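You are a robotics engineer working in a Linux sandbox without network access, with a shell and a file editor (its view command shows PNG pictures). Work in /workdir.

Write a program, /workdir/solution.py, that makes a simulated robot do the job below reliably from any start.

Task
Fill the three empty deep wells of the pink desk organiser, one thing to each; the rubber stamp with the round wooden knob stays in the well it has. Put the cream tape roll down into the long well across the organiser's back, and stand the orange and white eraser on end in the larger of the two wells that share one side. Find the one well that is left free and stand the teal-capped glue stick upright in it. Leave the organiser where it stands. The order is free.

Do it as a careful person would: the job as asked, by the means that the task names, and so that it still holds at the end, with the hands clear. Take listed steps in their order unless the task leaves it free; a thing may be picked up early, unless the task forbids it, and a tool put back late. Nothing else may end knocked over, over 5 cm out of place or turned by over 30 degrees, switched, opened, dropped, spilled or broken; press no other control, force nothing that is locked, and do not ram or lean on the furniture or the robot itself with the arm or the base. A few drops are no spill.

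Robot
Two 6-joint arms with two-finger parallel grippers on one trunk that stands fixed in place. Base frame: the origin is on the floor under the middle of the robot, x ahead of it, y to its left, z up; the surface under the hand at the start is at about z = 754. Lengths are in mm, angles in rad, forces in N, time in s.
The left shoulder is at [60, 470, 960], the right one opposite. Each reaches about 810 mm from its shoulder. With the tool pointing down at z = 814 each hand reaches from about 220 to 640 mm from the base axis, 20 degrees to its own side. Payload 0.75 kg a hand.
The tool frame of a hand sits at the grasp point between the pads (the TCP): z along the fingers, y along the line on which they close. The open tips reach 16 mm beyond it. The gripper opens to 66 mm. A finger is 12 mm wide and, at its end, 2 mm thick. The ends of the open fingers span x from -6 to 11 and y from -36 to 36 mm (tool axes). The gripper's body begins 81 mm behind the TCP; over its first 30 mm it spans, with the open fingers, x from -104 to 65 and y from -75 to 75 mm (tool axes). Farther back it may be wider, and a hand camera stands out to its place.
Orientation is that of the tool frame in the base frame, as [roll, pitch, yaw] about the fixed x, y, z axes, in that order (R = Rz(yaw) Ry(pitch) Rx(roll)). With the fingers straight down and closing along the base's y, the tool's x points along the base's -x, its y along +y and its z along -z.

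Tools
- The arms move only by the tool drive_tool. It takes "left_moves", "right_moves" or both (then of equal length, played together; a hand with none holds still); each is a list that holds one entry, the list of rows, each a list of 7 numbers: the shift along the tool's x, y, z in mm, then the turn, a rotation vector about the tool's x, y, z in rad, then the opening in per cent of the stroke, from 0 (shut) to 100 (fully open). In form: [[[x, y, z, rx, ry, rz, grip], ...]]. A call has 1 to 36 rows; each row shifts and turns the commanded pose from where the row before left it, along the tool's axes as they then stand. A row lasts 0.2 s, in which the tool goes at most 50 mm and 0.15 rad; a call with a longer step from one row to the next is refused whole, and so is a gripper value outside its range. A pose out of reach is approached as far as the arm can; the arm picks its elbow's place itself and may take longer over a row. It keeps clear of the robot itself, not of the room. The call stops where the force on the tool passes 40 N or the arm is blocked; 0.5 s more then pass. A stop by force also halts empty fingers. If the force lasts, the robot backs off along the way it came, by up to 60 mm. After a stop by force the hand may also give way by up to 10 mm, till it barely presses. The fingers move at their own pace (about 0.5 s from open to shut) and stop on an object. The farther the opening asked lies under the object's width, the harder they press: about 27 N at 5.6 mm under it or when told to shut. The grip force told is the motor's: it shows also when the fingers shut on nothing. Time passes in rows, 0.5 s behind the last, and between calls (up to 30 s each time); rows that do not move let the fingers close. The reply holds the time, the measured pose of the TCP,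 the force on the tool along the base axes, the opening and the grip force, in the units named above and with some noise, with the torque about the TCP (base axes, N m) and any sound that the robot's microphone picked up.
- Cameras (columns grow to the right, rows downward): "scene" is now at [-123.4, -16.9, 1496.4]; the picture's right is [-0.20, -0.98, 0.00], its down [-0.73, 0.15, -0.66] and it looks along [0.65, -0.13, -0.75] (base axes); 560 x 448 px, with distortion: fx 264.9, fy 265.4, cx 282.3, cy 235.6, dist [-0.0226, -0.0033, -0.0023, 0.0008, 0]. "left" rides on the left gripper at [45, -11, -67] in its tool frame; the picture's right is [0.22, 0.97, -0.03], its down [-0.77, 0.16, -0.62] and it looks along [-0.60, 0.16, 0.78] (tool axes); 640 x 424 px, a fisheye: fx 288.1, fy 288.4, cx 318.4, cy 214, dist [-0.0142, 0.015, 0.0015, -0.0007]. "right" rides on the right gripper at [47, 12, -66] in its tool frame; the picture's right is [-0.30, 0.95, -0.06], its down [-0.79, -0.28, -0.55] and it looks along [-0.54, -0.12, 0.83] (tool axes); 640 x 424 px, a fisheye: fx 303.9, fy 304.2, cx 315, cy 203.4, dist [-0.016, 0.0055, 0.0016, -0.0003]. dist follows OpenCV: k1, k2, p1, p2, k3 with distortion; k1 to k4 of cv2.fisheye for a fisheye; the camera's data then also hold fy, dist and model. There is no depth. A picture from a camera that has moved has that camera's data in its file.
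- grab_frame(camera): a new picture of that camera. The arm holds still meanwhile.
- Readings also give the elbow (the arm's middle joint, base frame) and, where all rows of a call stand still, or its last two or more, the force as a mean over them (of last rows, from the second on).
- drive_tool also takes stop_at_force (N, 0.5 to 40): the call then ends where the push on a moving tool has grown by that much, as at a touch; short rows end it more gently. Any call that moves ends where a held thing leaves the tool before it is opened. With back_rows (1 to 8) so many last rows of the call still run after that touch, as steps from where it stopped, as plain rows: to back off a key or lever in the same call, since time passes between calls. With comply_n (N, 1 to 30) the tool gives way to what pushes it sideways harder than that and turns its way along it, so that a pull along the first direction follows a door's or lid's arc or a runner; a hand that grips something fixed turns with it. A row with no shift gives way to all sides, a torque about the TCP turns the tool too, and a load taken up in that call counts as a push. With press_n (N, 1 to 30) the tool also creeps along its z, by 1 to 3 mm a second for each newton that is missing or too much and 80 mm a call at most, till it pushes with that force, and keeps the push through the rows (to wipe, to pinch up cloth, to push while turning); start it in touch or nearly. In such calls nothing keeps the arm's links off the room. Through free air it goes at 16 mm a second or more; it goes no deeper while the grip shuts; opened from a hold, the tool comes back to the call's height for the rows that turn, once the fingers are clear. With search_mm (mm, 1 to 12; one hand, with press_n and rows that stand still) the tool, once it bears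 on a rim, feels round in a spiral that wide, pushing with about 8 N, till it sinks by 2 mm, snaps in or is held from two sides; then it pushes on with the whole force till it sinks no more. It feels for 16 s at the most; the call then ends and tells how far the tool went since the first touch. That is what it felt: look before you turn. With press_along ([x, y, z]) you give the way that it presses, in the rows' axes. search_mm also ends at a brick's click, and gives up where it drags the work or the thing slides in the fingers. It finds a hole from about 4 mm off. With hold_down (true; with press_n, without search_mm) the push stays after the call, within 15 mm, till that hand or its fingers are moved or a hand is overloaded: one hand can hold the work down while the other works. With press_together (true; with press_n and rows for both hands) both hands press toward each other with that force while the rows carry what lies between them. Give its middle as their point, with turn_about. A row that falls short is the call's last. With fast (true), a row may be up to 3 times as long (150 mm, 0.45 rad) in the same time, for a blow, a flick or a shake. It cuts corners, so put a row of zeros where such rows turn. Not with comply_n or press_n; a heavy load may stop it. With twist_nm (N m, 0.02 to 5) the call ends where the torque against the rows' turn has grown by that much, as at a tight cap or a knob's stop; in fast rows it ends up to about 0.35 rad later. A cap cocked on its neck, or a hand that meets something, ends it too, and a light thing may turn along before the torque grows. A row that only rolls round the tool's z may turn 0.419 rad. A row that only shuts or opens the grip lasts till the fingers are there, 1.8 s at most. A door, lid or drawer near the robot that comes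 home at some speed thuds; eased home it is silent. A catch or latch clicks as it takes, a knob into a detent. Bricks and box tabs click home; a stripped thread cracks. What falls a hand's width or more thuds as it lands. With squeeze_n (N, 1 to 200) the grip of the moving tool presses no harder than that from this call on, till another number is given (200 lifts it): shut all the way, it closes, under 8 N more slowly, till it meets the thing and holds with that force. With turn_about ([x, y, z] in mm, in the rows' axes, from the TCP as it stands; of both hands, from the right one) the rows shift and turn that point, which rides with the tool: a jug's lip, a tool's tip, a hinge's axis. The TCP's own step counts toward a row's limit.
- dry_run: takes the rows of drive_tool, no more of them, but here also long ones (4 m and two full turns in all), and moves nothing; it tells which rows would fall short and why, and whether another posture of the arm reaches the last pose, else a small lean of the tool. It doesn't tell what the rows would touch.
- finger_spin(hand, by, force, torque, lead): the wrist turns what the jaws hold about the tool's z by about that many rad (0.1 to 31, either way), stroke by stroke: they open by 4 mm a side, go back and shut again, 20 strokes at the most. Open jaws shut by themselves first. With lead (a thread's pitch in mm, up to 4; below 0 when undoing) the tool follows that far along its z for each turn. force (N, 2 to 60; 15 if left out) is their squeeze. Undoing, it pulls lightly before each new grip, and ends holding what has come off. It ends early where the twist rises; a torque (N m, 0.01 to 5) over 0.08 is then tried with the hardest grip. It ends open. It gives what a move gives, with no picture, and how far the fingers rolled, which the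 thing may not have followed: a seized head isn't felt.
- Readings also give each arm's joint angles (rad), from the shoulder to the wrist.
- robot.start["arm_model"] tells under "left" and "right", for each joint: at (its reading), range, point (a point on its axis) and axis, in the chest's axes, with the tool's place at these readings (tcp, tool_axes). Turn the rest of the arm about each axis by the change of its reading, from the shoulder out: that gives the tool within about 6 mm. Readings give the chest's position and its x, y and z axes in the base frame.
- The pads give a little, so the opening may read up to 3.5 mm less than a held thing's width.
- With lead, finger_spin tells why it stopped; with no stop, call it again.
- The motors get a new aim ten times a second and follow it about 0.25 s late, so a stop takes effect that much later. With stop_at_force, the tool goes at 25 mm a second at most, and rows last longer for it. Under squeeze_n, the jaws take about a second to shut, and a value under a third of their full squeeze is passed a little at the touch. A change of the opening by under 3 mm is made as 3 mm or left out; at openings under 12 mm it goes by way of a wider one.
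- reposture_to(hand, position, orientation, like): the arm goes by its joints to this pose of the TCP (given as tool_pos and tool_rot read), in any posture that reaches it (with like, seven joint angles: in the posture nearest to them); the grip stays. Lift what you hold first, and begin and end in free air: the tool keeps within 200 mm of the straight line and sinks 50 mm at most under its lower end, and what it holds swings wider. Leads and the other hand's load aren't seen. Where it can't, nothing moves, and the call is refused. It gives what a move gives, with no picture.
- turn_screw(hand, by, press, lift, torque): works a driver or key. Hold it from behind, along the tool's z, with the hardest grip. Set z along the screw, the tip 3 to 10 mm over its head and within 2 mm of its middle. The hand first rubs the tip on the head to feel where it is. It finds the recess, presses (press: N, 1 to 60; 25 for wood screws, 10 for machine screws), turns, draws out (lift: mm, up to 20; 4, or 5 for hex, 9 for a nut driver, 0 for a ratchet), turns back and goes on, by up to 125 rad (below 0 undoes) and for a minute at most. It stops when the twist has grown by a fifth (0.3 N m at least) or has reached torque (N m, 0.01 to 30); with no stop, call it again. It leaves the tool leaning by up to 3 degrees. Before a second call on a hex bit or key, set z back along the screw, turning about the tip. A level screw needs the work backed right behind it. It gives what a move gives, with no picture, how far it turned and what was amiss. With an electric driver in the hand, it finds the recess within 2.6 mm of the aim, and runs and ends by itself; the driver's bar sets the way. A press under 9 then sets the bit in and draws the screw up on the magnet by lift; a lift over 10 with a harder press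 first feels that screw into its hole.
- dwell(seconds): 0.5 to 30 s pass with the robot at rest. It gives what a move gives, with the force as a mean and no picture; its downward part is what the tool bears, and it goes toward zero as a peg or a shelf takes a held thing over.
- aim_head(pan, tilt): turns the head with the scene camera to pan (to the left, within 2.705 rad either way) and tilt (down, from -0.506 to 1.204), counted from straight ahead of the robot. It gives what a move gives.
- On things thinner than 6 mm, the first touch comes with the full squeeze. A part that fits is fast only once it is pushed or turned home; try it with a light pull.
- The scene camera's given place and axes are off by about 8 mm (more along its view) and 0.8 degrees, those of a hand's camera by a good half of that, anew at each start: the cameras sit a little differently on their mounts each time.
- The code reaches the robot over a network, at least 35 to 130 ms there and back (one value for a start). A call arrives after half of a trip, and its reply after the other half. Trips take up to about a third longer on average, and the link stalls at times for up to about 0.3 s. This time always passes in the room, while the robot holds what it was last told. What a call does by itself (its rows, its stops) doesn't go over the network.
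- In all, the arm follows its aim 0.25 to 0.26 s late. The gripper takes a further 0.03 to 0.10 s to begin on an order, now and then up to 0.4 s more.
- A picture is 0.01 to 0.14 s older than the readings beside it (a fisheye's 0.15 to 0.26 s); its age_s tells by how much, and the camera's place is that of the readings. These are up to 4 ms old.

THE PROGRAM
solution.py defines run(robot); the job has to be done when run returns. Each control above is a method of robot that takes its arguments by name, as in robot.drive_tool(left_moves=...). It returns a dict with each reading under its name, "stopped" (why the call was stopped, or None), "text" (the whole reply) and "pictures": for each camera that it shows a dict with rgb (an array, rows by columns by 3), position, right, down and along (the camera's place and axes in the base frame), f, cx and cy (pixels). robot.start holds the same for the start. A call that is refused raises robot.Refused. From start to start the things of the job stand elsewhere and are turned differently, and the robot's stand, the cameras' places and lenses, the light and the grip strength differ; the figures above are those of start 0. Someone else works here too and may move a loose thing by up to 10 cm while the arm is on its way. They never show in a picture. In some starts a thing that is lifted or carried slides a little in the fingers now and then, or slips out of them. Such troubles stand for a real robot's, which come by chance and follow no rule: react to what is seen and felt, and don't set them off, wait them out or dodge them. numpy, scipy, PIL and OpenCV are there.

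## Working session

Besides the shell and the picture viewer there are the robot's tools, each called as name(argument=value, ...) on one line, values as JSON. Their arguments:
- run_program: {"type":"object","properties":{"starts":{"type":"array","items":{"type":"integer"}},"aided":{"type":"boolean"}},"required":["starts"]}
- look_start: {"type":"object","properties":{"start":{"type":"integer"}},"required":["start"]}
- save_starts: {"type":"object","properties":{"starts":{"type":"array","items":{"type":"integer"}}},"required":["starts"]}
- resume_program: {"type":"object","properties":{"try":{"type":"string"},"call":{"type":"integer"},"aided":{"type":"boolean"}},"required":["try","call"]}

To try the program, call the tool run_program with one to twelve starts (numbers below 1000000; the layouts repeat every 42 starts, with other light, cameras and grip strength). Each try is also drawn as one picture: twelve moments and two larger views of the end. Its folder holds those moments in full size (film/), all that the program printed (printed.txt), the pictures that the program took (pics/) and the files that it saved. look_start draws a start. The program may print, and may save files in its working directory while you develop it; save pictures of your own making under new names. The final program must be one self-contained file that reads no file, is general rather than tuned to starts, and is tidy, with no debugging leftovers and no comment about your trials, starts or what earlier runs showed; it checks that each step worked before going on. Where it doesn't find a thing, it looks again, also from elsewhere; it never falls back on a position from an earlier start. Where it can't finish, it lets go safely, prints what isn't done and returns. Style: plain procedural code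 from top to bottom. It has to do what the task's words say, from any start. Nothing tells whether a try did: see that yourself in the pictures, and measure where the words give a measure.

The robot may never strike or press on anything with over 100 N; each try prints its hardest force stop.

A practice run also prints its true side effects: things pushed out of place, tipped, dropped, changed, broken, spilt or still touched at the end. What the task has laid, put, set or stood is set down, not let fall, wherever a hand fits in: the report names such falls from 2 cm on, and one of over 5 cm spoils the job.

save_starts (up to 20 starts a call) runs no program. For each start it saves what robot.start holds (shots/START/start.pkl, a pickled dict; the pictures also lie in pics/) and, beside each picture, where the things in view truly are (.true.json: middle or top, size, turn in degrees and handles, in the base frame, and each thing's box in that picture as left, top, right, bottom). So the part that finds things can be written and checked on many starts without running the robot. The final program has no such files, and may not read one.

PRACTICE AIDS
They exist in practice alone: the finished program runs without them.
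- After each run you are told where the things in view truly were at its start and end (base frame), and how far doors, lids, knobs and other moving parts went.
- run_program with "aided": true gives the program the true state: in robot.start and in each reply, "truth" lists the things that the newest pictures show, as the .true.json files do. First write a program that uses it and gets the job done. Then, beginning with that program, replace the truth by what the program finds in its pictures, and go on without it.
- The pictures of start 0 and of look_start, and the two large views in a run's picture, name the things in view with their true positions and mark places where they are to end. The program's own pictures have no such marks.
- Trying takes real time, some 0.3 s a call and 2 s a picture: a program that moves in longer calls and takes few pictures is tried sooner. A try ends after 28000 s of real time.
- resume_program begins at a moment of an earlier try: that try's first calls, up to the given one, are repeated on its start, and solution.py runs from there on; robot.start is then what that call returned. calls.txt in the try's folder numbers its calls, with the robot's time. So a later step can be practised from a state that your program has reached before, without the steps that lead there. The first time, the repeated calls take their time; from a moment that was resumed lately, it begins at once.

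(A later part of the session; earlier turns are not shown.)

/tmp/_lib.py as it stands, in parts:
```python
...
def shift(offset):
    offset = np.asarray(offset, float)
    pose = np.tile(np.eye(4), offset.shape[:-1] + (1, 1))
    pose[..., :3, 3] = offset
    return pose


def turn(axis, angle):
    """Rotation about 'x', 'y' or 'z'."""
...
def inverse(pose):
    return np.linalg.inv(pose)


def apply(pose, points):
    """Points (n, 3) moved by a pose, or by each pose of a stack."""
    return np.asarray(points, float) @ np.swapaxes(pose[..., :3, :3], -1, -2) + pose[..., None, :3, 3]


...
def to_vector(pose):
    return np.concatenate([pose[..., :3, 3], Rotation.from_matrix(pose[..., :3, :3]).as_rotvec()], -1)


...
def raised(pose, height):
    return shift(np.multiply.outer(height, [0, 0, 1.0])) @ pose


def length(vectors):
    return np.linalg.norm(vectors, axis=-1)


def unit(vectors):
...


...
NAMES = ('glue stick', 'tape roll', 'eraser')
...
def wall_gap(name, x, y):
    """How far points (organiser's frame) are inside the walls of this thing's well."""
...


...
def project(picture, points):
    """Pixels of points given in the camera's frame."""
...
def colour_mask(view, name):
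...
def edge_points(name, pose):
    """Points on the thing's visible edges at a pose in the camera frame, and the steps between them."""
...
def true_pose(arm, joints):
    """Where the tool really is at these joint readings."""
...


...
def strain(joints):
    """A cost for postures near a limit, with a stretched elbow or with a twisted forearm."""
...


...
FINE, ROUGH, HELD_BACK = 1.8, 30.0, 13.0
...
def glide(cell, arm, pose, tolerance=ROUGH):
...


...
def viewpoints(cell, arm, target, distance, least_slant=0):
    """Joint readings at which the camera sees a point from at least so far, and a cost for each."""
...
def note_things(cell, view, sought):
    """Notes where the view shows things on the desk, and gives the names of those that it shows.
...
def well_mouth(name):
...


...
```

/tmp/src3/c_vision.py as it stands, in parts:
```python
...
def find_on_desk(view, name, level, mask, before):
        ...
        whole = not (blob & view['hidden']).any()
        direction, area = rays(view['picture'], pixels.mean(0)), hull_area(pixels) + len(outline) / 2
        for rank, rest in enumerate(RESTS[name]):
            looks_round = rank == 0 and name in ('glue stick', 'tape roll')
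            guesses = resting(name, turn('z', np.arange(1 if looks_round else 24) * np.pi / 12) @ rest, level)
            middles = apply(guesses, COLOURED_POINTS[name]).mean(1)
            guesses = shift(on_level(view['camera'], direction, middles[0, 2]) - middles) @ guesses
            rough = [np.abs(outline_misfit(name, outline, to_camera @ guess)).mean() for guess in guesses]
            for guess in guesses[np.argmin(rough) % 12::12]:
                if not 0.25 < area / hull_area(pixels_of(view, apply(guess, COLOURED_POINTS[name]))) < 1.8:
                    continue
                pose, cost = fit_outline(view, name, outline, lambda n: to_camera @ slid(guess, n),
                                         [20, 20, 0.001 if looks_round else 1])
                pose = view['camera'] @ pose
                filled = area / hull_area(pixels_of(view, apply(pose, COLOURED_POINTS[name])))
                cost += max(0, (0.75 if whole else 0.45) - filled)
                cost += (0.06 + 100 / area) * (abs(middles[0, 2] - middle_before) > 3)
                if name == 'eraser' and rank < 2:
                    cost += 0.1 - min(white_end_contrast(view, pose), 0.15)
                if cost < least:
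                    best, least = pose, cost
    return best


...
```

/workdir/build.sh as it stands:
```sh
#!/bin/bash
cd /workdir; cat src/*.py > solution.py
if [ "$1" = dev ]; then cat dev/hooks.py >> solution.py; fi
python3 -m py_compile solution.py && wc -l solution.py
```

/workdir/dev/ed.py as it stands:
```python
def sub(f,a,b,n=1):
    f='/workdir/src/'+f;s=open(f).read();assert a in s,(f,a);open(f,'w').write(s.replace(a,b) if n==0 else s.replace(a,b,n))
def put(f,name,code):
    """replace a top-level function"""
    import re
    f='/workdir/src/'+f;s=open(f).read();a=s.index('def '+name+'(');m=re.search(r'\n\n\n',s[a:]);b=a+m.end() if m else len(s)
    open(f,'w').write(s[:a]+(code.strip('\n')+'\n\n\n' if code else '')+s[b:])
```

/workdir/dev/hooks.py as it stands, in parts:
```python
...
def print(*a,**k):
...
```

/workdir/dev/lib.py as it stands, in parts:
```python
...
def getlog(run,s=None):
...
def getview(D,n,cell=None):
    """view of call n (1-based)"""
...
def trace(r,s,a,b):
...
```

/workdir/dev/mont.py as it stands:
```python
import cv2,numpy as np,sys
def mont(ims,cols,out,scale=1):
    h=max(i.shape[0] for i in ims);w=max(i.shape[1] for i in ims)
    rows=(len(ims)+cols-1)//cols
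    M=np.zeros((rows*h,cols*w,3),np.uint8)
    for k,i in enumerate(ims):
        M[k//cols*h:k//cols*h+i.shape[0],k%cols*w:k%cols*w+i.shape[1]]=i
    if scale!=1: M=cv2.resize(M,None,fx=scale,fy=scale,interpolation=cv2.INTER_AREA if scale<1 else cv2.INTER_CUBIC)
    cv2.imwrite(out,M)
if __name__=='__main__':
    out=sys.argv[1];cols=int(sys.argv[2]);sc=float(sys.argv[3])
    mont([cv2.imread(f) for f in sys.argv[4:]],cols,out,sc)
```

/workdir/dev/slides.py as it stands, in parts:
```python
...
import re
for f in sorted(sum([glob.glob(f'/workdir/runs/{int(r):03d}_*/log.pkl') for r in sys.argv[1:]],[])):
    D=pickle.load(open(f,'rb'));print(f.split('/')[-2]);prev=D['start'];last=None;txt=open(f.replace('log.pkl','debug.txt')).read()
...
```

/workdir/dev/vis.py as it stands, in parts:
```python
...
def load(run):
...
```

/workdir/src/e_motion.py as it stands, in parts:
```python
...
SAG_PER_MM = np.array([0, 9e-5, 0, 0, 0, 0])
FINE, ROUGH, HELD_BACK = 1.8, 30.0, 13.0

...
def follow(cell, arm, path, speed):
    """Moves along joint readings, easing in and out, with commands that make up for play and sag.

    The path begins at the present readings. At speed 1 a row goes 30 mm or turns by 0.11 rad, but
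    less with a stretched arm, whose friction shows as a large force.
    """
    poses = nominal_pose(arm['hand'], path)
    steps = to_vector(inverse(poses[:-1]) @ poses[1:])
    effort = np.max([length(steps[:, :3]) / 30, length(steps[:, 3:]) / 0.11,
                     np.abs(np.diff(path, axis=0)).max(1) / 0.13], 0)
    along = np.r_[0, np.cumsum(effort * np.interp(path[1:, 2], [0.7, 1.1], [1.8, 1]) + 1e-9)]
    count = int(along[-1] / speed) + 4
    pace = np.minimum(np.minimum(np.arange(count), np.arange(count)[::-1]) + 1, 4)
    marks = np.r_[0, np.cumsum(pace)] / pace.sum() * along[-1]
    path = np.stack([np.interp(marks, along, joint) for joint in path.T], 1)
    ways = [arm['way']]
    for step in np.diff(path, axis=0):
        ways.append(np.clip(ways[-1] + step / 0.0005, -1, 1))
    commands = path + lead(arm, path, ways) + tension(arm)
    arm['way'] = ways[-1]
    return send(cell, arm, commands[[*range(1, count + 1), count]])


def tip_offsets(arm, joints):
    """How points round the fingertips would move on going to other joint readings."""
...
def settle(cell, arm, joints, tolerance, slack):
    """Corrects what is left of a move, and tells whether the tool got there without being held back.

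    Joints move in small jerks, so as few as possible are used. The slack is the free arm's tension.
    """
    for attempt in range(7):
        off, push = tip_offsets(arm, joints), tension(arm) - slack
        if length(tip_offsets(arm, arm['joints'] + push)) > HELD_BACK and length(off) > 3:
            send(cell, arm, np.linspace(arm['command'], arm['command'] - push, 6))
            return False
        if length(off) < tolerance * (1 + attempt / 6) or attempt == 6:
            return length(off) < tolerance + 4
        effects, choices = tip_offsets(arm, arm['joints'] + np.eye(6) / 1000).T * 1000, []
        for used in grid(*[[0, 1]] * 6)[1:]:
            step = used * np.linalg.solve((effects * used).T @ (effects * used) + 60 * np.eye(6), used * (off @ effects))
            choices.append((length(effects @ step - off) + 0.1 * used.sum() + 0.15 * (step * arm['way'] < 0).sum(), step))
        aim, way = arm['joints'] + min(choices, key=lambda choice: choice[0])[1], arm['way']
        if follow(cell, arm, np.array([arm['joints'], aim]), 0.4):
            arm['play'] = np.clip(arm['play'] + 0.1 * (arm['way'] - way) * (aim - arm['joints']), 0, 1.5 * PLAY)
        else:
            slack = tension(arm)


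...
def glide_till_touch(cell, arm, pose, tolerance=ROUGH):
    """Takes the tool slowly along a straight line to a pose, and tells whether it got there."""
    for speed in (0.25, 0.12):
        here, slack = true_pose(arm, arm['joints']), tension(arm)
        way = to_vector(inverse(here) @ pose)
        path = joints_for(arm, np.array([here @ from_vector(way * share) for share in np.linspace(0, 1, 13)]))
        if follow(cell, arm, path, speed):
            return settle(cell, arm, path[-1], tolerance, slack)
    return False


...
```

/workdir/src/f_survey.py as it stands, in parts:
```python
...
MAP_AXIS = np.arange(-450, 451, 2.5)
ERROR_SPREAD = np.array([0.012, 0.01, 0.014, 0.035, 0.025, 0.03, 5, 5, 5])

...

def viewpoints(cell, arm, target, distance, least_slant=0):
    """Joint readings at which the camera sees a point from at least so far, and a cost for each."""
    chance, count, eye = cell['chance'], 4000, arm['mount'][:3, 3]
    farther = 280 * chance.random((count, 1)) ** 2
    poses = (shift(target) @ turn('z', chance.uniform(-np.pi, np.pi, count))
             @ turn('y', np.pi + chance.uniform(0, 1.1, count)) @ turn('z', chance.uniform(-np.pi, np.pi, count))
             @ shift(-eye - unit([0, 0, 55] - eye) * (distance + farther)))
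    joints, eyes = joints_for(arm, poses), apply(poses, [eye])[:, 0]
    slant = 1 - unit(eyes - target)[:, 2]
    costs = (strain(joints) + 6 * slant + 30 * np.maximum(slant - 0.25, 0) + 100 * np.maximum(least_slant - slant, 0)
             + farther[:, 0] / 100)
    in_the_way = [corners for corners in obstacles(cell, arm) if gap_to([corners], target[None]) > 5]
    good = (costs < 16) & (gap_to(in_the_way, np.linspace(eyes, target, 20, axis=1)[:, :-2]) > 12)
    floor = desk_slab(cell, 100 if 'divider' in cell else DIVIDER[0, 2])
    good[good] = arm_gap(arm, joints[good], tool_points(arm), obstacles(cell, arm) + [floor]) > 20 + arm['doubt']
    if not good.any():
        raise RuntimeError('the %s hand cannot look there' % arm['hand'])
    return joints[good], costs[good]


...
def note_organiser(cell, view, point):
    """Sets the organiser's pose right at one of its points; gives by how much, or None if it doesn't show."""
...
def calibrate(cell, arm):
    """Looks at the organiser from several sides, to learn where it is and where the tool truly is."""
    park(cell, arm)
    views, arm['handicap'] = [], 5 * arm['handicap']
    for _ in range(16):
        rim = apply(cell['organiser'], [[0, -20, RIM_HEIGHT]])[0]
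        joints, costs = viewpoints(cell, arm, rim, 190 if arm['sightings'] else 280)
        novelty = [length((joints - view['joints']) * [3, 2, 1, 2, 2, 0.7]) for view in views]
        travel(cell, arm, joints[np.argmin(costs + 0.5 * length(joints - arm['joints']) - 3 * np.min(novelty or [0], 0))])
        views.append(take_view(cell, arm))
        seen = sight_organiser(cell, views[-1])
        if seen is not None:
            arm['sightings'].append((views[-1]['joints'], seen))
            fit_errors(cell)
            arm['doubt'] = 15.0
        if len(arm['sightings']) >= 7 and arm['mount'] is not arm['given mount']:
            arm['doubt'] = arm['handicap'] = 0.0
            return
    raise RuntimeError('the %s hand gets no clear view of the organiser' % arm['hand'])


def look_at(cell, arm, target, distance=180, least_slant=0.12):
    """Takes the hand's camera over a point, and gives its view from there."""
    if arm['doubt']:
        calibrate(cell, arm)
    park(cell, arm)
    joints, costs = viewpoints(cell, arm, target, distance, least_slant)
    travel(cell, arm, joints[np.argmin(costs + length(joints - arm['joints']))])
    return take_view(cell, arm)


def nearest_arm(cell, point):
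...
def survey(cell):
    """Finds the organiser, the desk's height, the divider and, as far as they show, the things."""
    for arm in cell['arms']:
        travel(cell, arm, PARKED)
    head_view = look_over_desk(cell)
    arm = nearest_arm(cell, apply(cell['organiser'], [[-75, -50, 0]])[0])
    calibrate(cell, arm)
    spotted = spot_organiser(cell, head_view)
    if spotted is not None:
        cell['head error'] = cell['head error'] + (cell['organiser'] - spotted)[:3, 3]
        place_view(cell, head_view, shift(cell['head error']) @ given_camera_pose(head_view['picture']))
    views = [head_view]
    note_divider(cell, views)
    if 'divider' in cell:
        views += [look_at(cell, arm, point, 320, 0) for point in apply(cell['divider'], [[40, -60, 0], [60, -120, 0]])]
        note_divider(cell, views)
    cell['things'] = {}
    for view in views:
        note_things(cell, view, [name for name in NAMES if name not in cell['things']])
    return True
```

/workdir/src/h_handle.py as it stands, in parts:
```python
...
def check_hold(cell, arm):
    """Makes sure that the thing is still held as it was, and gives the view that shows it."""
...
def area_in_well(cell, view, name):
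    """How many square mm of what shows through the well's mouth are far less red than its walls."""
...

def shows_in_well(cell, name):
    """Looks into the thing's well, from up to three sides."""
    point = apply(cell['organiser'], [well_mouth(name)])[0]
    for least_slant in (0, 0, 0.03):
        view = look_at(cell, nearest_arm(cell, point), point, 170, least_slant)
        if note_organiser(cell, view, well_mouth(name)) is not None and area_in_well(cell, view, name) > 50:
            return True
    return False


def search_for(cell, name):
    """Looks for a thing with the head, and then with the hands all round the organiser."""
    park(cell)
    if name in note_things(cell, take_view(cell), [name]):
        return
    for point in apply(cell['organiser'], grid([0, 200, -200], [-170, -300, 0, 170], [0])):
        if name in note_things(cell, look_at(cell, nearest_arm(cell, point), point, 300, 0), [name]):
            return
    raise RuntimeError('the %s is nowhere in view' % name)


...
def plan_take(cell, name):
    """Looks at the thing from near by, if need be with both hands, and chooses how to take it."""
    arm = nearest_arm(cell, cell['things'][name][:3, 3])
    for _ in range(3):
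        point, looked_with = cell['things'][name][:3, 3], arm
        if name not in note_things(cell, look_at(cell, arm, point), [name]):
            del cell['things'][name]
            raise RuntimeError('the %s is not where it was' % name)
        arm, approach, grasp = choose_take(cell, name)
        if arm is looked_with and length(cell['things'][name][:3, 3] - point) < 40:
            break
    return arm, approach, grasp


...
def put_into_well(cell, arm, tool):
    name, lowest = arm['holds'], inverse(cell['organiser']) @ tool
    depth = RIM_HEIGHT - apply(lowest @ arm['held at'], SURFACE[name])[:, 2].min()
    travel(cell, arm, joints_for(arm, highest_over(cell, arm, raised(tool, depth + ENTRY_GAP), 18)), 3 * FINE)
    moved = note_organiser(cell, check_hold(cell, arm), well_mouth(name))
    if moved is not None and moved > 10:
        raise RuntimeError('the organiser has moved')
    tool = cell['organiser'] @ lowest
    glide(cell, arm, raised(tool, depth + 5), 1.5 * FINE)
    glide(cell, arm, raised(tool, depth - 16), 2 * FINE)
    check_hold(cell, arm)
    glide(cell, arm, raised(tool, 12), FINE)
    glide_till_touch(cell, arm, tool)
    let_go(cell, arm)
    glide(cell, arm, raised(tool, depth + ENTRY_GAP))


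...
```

```bash
cd /workdir/dev && export OMP_NUM_THREADS=1; python3 show.py 3 .7 13:69 130 154 166 168 13:24 131 135 142 13:5 126 131;  grep -A50 "^\[166\] area" ../runs/013_start69/debug.txt | grep -E "area|PRINT|off"| cut -c1-150; python3 -c "
from lib import *
trace(13,5,123,130);trace(13,24,136,139)
D=getlog(13,5);last=None
for n,(a,k,r) in enumerate(D['log'],1):
    for t in r.get('truth') or []:
        if t['name']=='desk organiser' and t['centre']!=last: last=t['centre'];print(n,last,t['yaw'])
"
```

```text
[166] area eraser 0
[168] organiser off 1.1
[168] area eraser 0
[170] organiser off 0.6
[170] area eraser 0
[197] PRINT Setback: the eraser is nowhere in view.
[200] organiser off 0.5
[200] area eraser 59
123 left 5 q [1.144 0.969 1.049 0.368 0.523 2.492] lag [ -3.   7. -33. -15.  15.  11.] F [1.6, -4.4, 2.6] 
124 left 8 q [1.152 1.038 0.958 0.341 0.54  2.525] lag [ -2.   5. -21. -25.  13.  15.] F [-11.9, 25.1, 5.2] 
125 left 5 q [1.152 1.047 0.951 0.343 0.545 2.525] lag [ -2.  10. -28. -23.  17.  16.] F [-10.3, 24.2, 4.6] 
127 left 3 q [1.153 1.049 0.947 0.348 0.542 2.522] lag [ -2.  12. -32. -19.  15.  12.] F [3.1, -7.8, 2.6] 
128 left 10 q [1.152 0.99  0.972 0.321 0.599 2.554] lag [ -2.  55. -31. -13.  13.   7.] F [6.6, -13.3, -9.4] 
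129 left 6 q [1.153 0.99  0.99  0.326 0.595 2.552] lag [ -0.  46. -29. -13.  10.  11.] F [10.6, -22.6, -6.7] 
130 left 8 q [1.152 0.962 0.981 0.302 0.634 2.579] lag [ -0.  52. -22. -22.  15.  18.] F [-0.3, 2.3, -9.5] 
136 left 9 q [-1.28  -0.14   2.518 -0.061  0.732  0.413] lag [ 5. -1. -7. 16.  8. -4.] F [0.5, 1.7, 8.0] 
137 left 8 q [-1.295 -0.105  2.536 -0.078  0.652  0.403] lag [ -3. -37. -17.   5.  28. -13.] F [-1.5, -1.4, 5.2] stopped in row 8 (left hand): the force on the tool passed its limit at 40 N (the readings are from after the stop); the commanded pose is now the measured one
138 left 8 q [-1.292 -0.104  2.535 -0.076  0.652  0.411] lag [-13. -51. -17. -15.  23.  -4.] F [-2.1, -4.3, 5.0] stopped in row 7 (left hand): the force on the tool passed its limit at 40 N (the readings are from after the stop); the commanded pose is now the measured one
139 left 7 q [-1.29  -0.17   2.518 -0.076  0.733  0.414] lag [  2.  16.  15.  -3. -13.   7.] F [-1.0, 0.8, -12.3] 
1 [507.0, 18.0, 804.0] -89.0
165 [505.0, 19.0, 804.0] -88.0
```

View /tmp/m.png

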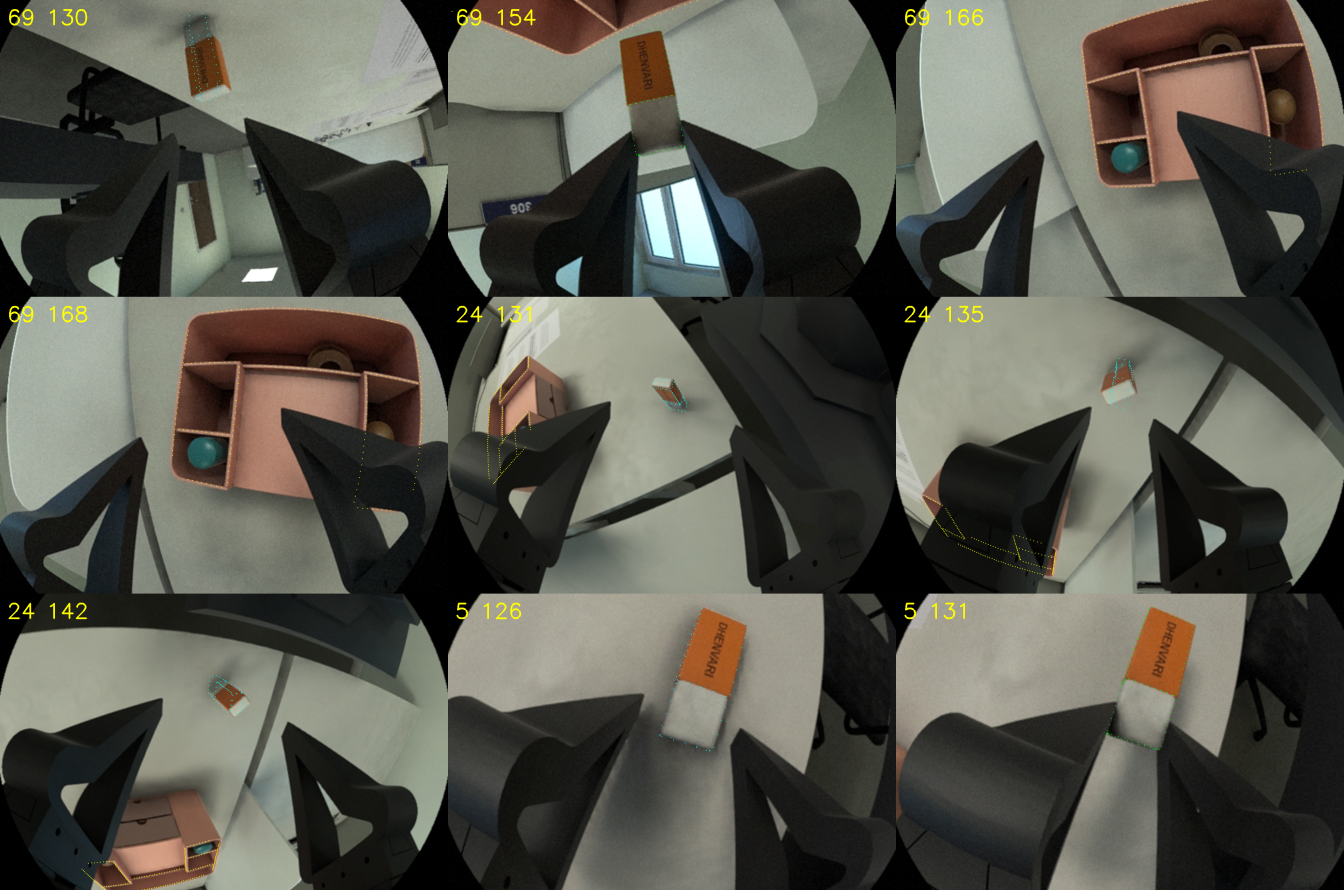

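```bash
cd /workdir/dev && export OMP_NUM_THREADS=1; cat > seen.py <<'E'
from lib import *
"""seen.py g|t|e run:start n ... : zoom on detection"""
name=[k for k in NAMES if k[0]==sys.argv[1]][0];ims=[]
for a in sys.argv[2:]:
    if ':' in a: r,s=a.split(':');D=getlog(int(r),s);continue
    n=int(a);c,arm,v=getview(D,n);p=v['picture'];B=c['things'].get(name)
    ok=note_things(c,v,[name]);P=inverse(v['camera'])@c['things'][name];print(n,ok,to_vector(c['things'][name]).round(1))
    u,w=project(p,P[:3,3]).astype(int);R=int(55*300/length(P[:3,3]));k=280/(2*R)
    M=np.array([[k,0,-k*(u-R)],[0,k,-k*(w-R)]]);g=min(2,150/np.percentile(p['rgb'],80))
    im=cv2.warpAffine(np.clip(p['rgb'][...,::-1]*g,0,255).astype(np.uint8),M,(280,280));m=cv2.warpAffine(np.dstack([v['hidden'],colour_mask(v,name),colour_mask(v,name)]).astype(np.uint8)*160,M,(280,280),flags=0)
    for I in (im,m):
        for x,y in project(p,apply(P,edge_points(name,P)[0])): cv2.circle(I,(int(k*(x-u+R)),int(k*(y-w+R))),1,(0,255,0),-1)
    cv2.putText(im,s+' '+a,(5,20),0,.6,(0,255,255),2);ims+=[im,m]
mont(ims,6 if len(ims)>4 else 4,'/tmp/m.png',.8)
E
python3 seen.py e 13:24 131 135 142 13:69 126 130; grep -h "seen eraser" ../runs/01[23]*/debug.txt | grep -E "up \[ ?-?0\. +-?0\. +-?1" 
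```

```text
131 ['eraser'] [116.7 683.6 788.4   2.4  -2.   -0. ]
135 ['eraser'] [118.2 683.4 788.4   2.9   1.2   0. ]
142 ['eraser'] [119.5 684.4 788.4   2.9   1.2   0. ]
126 ['eraser'] [ 365.1 -286.4  770.8    1.5   -2.8   -0. ]
130 ['eraser'] [ 366.3 -288.   770.8    0.    -3.1   -0. ]
[182] seen eraser [302.8 -94.4 784. ] up [ 0. -0.  1.] yaw -104 vs truth [-5.6  7.1  0. ] 0.1s
[185] seen eraser [305.6 -96.4 784. ] up [-0. -0.  1.] yaw -104 vs truth [-2.8  5.   0. ] 0.1s
[172] seen eraser [301.8 169.6 771.2] up [-0.  0.  1.] yaw -143 vs truth [-0.5 -2.3 -0. ] 0.1s
[178] seen eraser [299.8 169.9 771.2] up [-0.  0.  1.] yaw 91 vs truth [-2.5 -1.9 -0. ] 0.1s
[148] seen eraser [ 319.2 -227.6  773.2] up [ 0. -0.  1.] yaw -176 vs truth [-3.7  4.6 -0. ] 0.1s
[167] seen eraser [ 287.  -120.9  771.2] up [ 0.  0. -1.] yaw -54 vs truth [2.7 0.9 0. ] 0.1s
[183] seen eraser [ 284.  -124.1  771.2] up [ 0.  0. -1.] yaw -54 vs truth [-0.7 -2.6  0. ] 0.1s
[186] seen eraser [ 283.8 -118.8  771.2] up [-0.  0. -1.] yaw 76 vs truth [-0.8  2.8  0. ] 0.1s
[121] seen eraser [ 75.3 746.  789.9] up [ 0. -0.  1.] yaw -59 vs truth [-6.9  1.6  0. ] 0.1s
[131] seen eraser [116.7 683.6 788.4] up [-0.  0. -1.] yaw -81 vs truth [-7.2  2.3  0. ] 0.1s
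[142] seen eraser [119.5 684.4 788.4] up [-0.  0. -1.] yaw 46 vs truth [-6.4  2.1 -0. ] 0.1s
[148] seen eraser [285.8 221.1 783. ] up [0. 0. 1.] yaw -1 vs truth [ 0.9 -0.  -0. ] 0.2s
[143] seen eraser [292.  168.4 782.8] up [ 0. -0.  1.] yaw 38 vs truth [ 0.3 -0.6 -0. ] 0.1s
[126] seen eraser [ 365.1 -286.4  770.8] up [ 0.  0. -1.] yaw -123 vs truth [-1.5  0.7  0. ] 0.1s
```

View /tmp/m.png

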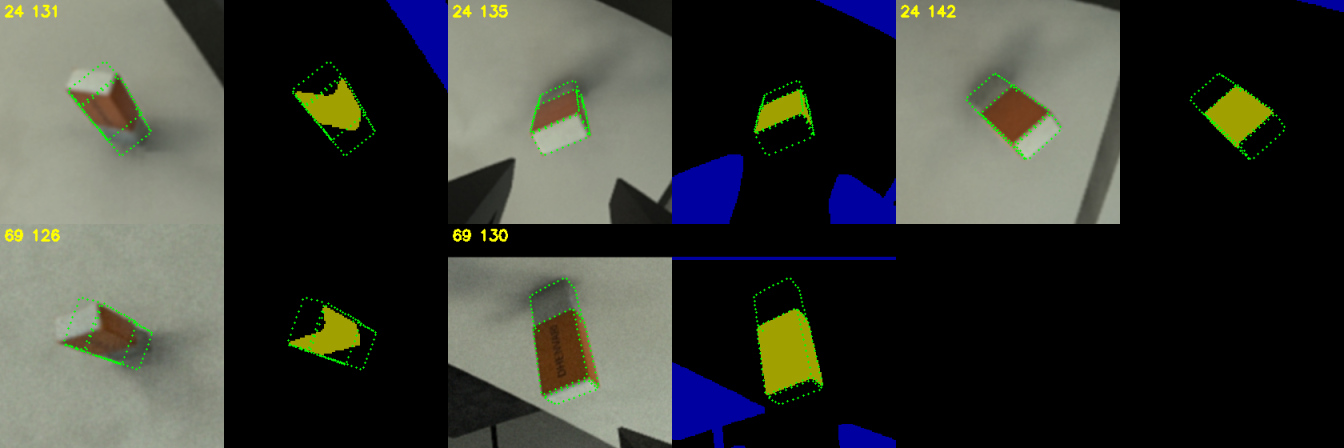

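```bash
cd /workdir/dev && export OMP_NUM_THREADS=1; cat > /tmp/e.py <<'E'
from ed import *
sub('c_vision.py','''            for guess in guesses[np.argmin(rough) % 12::12]:
''','''            on_end = name == 'eraser' and rank >= 2
            for guess in guesses[:12:2] if on_end else guesses[np.argmin(rough) % 12::12]:
''')
sub('c_vision.py',"if name == 'eraser' and rank < 2:","if name == 'eraser' and not on_end:")
sub('e_motion.py','''        if length(tip_offsets(arm, arm['joints'] + push)) > HELD_BACK and length(off) > 3:
''','''        pushed = tip_offsets(arm, arm['joints'] + push)
        if length(pushed) > (HELD_BACK if pushed[2] < 2 else 3 * HELD_BACK) and length(off) > 3:
''')
sub('e_motion.py','''    for speed in (0.25, 0.12):
        here, slack''','''    for speed in (0.25, 0.12)[:1 + (arm['joints'][2] < STRETCHED)]:
        here, slack''')
sub('e_motion.py','[0.7, 1.1], [1.8, 1]','[0.7, STRETCHED], [1.8, 1]')
sub('e_motion.py','FINE, ROUGH, HELD_BACK = 1.8, 30.0, 13.0','FINE, ROUGH, HELD_BACK, STRETCHED = 1.8, 30.0, 13.0, 1.1')
E
python3 - < /tmp/e.py; python3 seen.py e 13:24 131 142 13:69 126 12:54 172 178 13:22 121
cat > /tmp/t.py <<'E'
from lib import *
import re
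for f in sorted(glob.glob('/workdir/runs/01[23]_*/log.pkl')):
    D=pickle.load(open(f,'rb'));out=[]
    for l in open(f.replace('log.pkl','debug.txt')):
        m=re.match(r'\[(\d+)\] area (.*) (\d+)',l)
        if m and len(out)<7:
            c,arm,v=getview(D,int(m.group(1)));d=v['camera'][:3,3]-apply(c['organiser'],[well_mouth(m.group(2))])[0]
            out.append('%s %s %d° %d: %s'%(m.group(2)[0],arm['hand'][0],np.degrees(np.arccos(unit(d)[2])),length(d),m.group(3)))
    print(f[14:25],out)
    c=D['cell'];P=apply(c['organiser'],[well_mouth('eraser')])[0]
    for arm in c['arms']:
        try:
            J,C=viewpoints(c,{**arm,'doubt':0},P,110);e=apply(true_pose(arm,J),[arm['mount'][:3,3]])[:,0];print('   ',arm['hand'],arm['doubt'],np.sort(np.degrees(np.arccos(unit(e-P)[:,2])))[:3].round(),end='')
        except RuntimeError: pass
    print()
E
python3 - < /tmp/t.py
```

```text
131 ['eraser'] [119.  684.1 788.4   2.9   1.2   0. ]
142 ['eraser'] [119.6 684.5 788.4   2.9   1.2   0. ]
126 ['eraser'] [ 367.9 -287.9  770.8    0.     3.1    0. ]
172 ['eraser'] [300.3 171.1 771.2   0.   -0.    1.5]
178 ['eraser'] [299.8 169.9 771.2  -0.    0.   -1.6]
121 ['eraser'] [ 75.3 746.  789.9  -0.    0.    2.1]
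012_start42 ['g l 25° 175: 466', 't l 30° 170: 456', 'e l 36° 169: 71']
    left 0.0 [13. 15. 20.]    right 0.0 [33. 36. 36.]
012_start54 ['g l 33° 187: 469', 't l 27° 185: 72', 'e l 25° 190: 151']
    left 0.0 [15. 18. 25.]    right 0.0 [30. 30. 36.]
012_start60 ['g l 4° 187: 504', 't l 33° 194: 149', 'e l 16° 174: 233']
    left 0.0 [2. 2. 8.]    right 0.0 [15. 15. 16.]
012_start65 ['g l 4° 170: 459', 't r 20° 170: 606', 'e l 21° 179: 145']
    left 0.0 [4. 4. 8.]    right 0.0 [ 6. 13. 13.]
012_start69 []
    left 0.0 [32. 35. 39.]    right 0.0 [23. 26. 27.]
012_start71 ['g l 10° 187: 479', 't l 19° 233: 445', 'e l 14° 209: 0', 'e l 17° 211: 0', 'e l 24° 186: 0', 'e l 22° 175: 0', 'e l 23° 181: 0']
    left 0.0 [13. 17. 18.]    right 0.0 [27. 28. 31.]
013_start2/ ['g l 30° 170: 482', 't l 37° 200: 3', 't l 37° 203: 0', 't l 22° 177: 220', 'e l 9° 178: 0', 'e l 3° 177: 0', 'e l 14° 202: 0']
    left 0.0 [ 7. 10. 13.]    right 0.0 [22. 26. 26.]
013_start22 ['g l 21° 173: 458', 't l 31° 172: 266', 'e l 16° 171: 162']
    left 0.0 [2. 3. 3.]
013_start24 ['g l 20° 174: 451', 't l 13° 172: 389', 'e l 10° 173: 150']
    left 0.0 [1. 3. 3.]
013_start4/ ['g l 19° 170: 458', 't l 31° 196: 228', 'e l 15° 171: 179']
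    left 0.0 [16. 16. 20.]    right 30.0 [33. 34. 36.]
013_start5/ ['g l 10° 170: 471', 't l 21° 171: 416', 'e l 19° 171: 167']
    left 0.0 [5. 6. 6.]    right 0.0 [14. 15. 15.]
013_start69 ['g r 19° 182: 461', 't r 21° 177: 233', 'e r 25° 181: 0', 'e r 27° 168: 0', 'e r 26° 177: 0', 'e r 30° 184: 59']
    left 0.0 [29. 32. 36.]    right 0.0 [17. 18. 23.]
```

View /tmp/m.png

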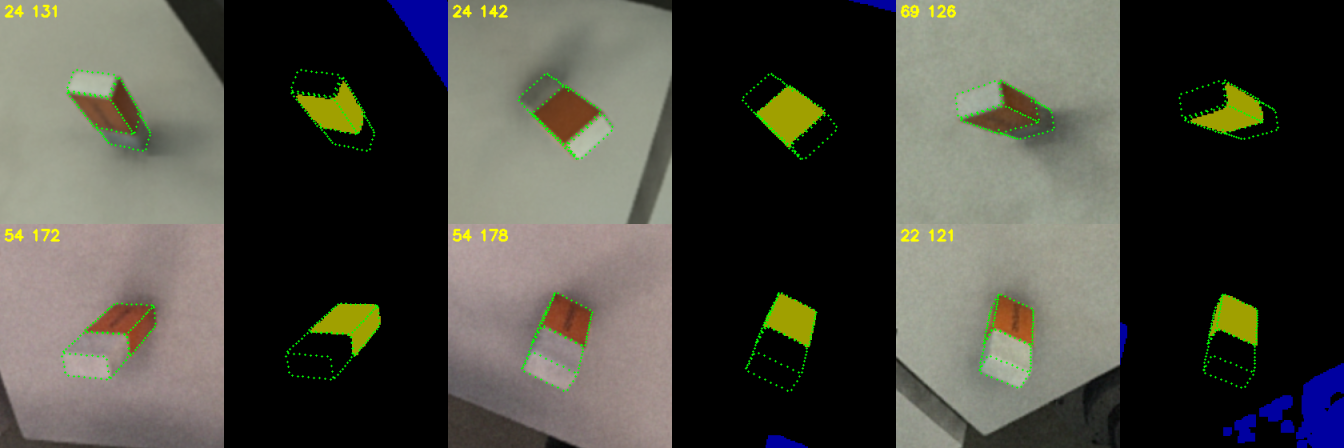

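```bash
cd /workdir/dev && export OMP_NUM_THREADS=1; cat > /tmp/e.py <<'E'
from ed import *
sub('f_survey.py','''def viewpoints(cell, arm, target, distance, least_slant=0):
    """Joint readings at which the camera sees a point from at least so far, and a cost for each."""''','''def viewpoints(cell, arm, target, distance, slants):
    """Joint readings at which the camera sees a point from at least so far, and a cost for each.

    The line of sight should lean by an angle between the two slants.
    """''')
sub('f_survey.py','''    slant = 1 - unit(eyes - target)[:, 2]
    costs = (strain(joints) + 6 * slant + 30 * np.maximum(slant - 0.25, 0) + 100 * np.maximum(least_slant - slant, 0)
             + farther[:, 0] / 100)
''','''    slant = np.arccos(unit(eyes - target)[:, 2])
    costs = strain(joints) + 3 * slant ** 2 + 25 * np.abs(slant - np.clip(slant, *slants)) + farther[:, 0] / 100
''')
sub('f_survey.py','good = (costs < 16) &','good = (costs < costs.min() + 18) &')
sub('f_survey.py','ERROR_SPREAD = ','FROM_ABOVE, ASLANT, ANY_SLANT = (0.0, 0.15), (0.5, 0.7), (0.0, 0.72)\nERROR_SPREAD = ')
sub('f_survey.py',"190 if arm['sightings'] else 280)","190 if arm['sightings'] else 280, ANY_SLANT)")
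sub('f_survey.py',"def look_at(cell, arm, target, distance=180, least_slant=0.12):","def look_at(cell, arm, target, distance, slants):")
sub('f_survey.py',"target, distance, least_slant)","target, distance, slants)")
sub('f_survey.py',"""        views += [look_at(cell, arm, point, 320, 0) for point in apply(cell['divider'], [[40, -60, 0], [60, -120, 0]])]
""","""        for point in apply(cell['divider'], [[40, -60, 0], [60, -120, 0]]):
            views.append(look_at(cell, arm, point, 320, ANY_SLANT))
""")
sub('h_handle.py',"point, 300, 0)","point, 300, ANY_SLANT)")
sub('h_handle.py',"look_at(cell, arm, point), [name])","look_at(cell, arm, point, 180, ASLANT), [name])")
put('h_handle.py','shows_in_well','''
def shows_in_well(cell, name):
    """Looks into the thing's well, from up to three places."""
    point = apply(cell['organiser'], [well_mouth(name)])[0]
    for distance, slants in ((160, FROM_ABOVE), (125, FROM_ABOVE), (170, ANY_SLANT)):
        view = look_at(cell, nearest_arm(cell, point), point, distance, slants)
        if note_organiser(cell, view, well_mouth(name)) is not None and area_in_well(cell, view, name) > 30:
            return True
    return False
''')
sub('h_handle.py','''    if moved is not None and moved > 10:
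        raise RuntimeError('the organiser has moved')
    tool = cell['organiser'] @ lowest
    glide(cell, arm, raised(tool, depth + 5), 1.5 * FINE)
    glide(cell, arm, raised(tool, depth - 16), 2 * FINE)
    check_hold(cell, arm)
    glide(cell, arm, raised(tool, 12), FINE)
''','''    if moved is None:
        glide(cell, arm, raised(tool, depth + 8))
        moved = note_organiser(cell, check_hold(cell, arm), well_mouth(name))
    if moved is not None and moved > 10:
        raise RuntimeError('the organiser has moved')
    for height in (depth + 5, depth - 16):
        glide(cell, arm, raised(cell['organiser'] @ lowest, height), 1.5 * FINE)
    note_organiser(cell, check_hold(cell, arm), well_mouth(name))
    tool = cell['organiser'] @ lowest
    glide(cell, arm, raised(tool, 12), FINE)
''')
E
python3 - < /tmp/e.py; grep -E "^\[1(5[2-9]|6)" ../runs/013_start5/debug.txt | cut -c1-150
cat > judge.py <<'E'
from lib import *
import re
for f in sorted(sum([glob.glob(f'/workdir/runs/{int(r):03d}_*/log.pkl') for r in sys.argv[1:]],[])):
    D=pickle.load(open(f,'rb'));T={};o0=None
    for a,k,r in D['log']:
        for t in r.get('truth') or []:
            T[t['name']]=t
            if t['name']=='desk organiser' and o0 is None: o0=t
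    txt=open(f.replace('log.pkl','debug.txt')).read()
    out=f[14:-8].ljust(14)
    if o0:
        o=T['desk organiser'];O=shift(np.array(o['centre'])-[0,0,50])@turn('z',np.radians(o['yaw']));out+=' org %.0f'%length(np.array(o['centre'])-o0['centre'])
        for name in NAMES:
            t=T[name];p=apply(inverse(O),[t['centre']])[0];ok=wall_gap(name,p[0],p[1])>0 and p[2]<56 and (name[0]=='t' or abs(t.get('tilt',0)%180-(90 if name[0]=='e' else 0))<15)
            out+=' | %s %s z%.0f tilt %s'%(name[0],'ok' if ok else 'BAD',p[2],t.get('tilt'))
    print(out,'| drops',[(re.findall(r'way in %s.*drop (\d+)'%n,txt) or ['-'])[-1] for n in NAMES],'takes',txt.count('opening 0.0'),'area',re.findall(r'area .* (\d+)',txt),'None'*txt.count('off None'),'cpu',txt.split()[-1][:4])
E
python3 judge.py 13 | tr -d "'"
```

```text
[152] glide left calls 1 err [-1.4  1.3 -0.8] [-5.8  8.6 -1.1] F [-0.7, 2.2, -10.3] z 105.1 push 2.3
[153] track tight [ 0.6  0.1  0.  -0.   0.   0.1] 0.74 sum 42
[153] track wide [ 0.6  0.1  0.1 -0.   0.2  0. ] 0.75 sum 42
[153] spot cost 32 [291.5 170.8 782.8] lean -15
[153] way in eraser cost 17 lean -15 drop 13 at [-73.4  -4.7  47.8]
[156] track tight [ 0.6  0.3 -0.   0.5  0.3 -0.3] 0.69 sum 37
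[156] track wide [ 1.4  0.1 -1.3  0.  -0.6 -0.2] 0.71 sum 39
[156] organiser off 1.1
[159] glide left calls 3 err [-0.5 -0.3  2. ] [ -7.6 -10.7   0.4] F [-18.6, 14.5, -3.0] z 175.5 push 4.6
[161] glide left calls 2 err [ 0.  -0.2 -0.8] [ 1.6  1.3 -1.5] F [1.5, 1.0, 5.4] z 154.5 push 4.5
[162] track tight [ 0.7  0.1 -0.1  0.1  0.2 -0. ] 0.66 sum 35
[162] track wide [ 1.5 -0.1 -1.5  0.  -0.4  0.1] 0.69 sum 37
[163] glide left calls 1 err [-0.2  0.6  0.2] [-2.   1.1  0.8] F [4.8, -2.5, 5.7] z 99.3 push 0.6
[164] glide left calls 1 err [-1.5  0.8 -3.2] [ 8.5  7.4 -3.9] F [-17.4, 14.0, 0.6] z 87.3 push 3.9
[165] opening 15.1 -> 15.5 0.0 []
[166] glide left calls 1 err [ 0.7 -0.2 -0. ] [2.3 3.5 6.2] F [2.2, -1.0, -7.8] z 182.5 push 0.7
[167] opening 66.0 -> 65.7 0.0 []
[169] organiser off 1.1
[169] area eraser 167
013_start2     org 1 | g ok z52 tilt 0 | t ok z29 tilt 90 | e ok z35 tilt 90 | drops [6, 41, 24] takes 6 area [482, 3, 0, 220, 0, 0, 0, 0, 0, 0, 177]  cpu 48.5
013_start22    org 1 | g ok z52 tilt 0 | t ok z29 tilt 90 | e ok z35 tilt 90 | drops [4, 22, 11] takes 5 area [458, 266, 162]  cpu 22.9
013_start24    org 0 | g ok z53 tilt 0 | t ok z30 tilt 113 | e ok z35 tilt 90 | drops [5, 19, 10] takes 5 area [451, 389, 150]  cpu 26.6
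013_start4     org 1 | g ok z52 tilt 0 | t ok z29 tilt 90 | e ok z35 tilt 90 | drops [3, 29, 8] takes 6 area [458, 228, 179]  cpu 46.7
013_start5     org 2 | g ok z53 tilt 0 | t ok z29 tilt 90 | e ok z35 tilt 90 | drops [5, 35, 13] takes 5 area [471, 416, 167]  cpu 41.8
013_start69    org 0 | g ok z52 tilt 0 | t ok z27 tilt 45 | e BAD z35 tilt 111 | drops [14, 42, 40] takes 4 area [461, 233, 0, 0, 0, 59] None cpu 37.4
```

```bash
cd /workdir && bash build.sh dev
```

```text
1674 solution.py
```

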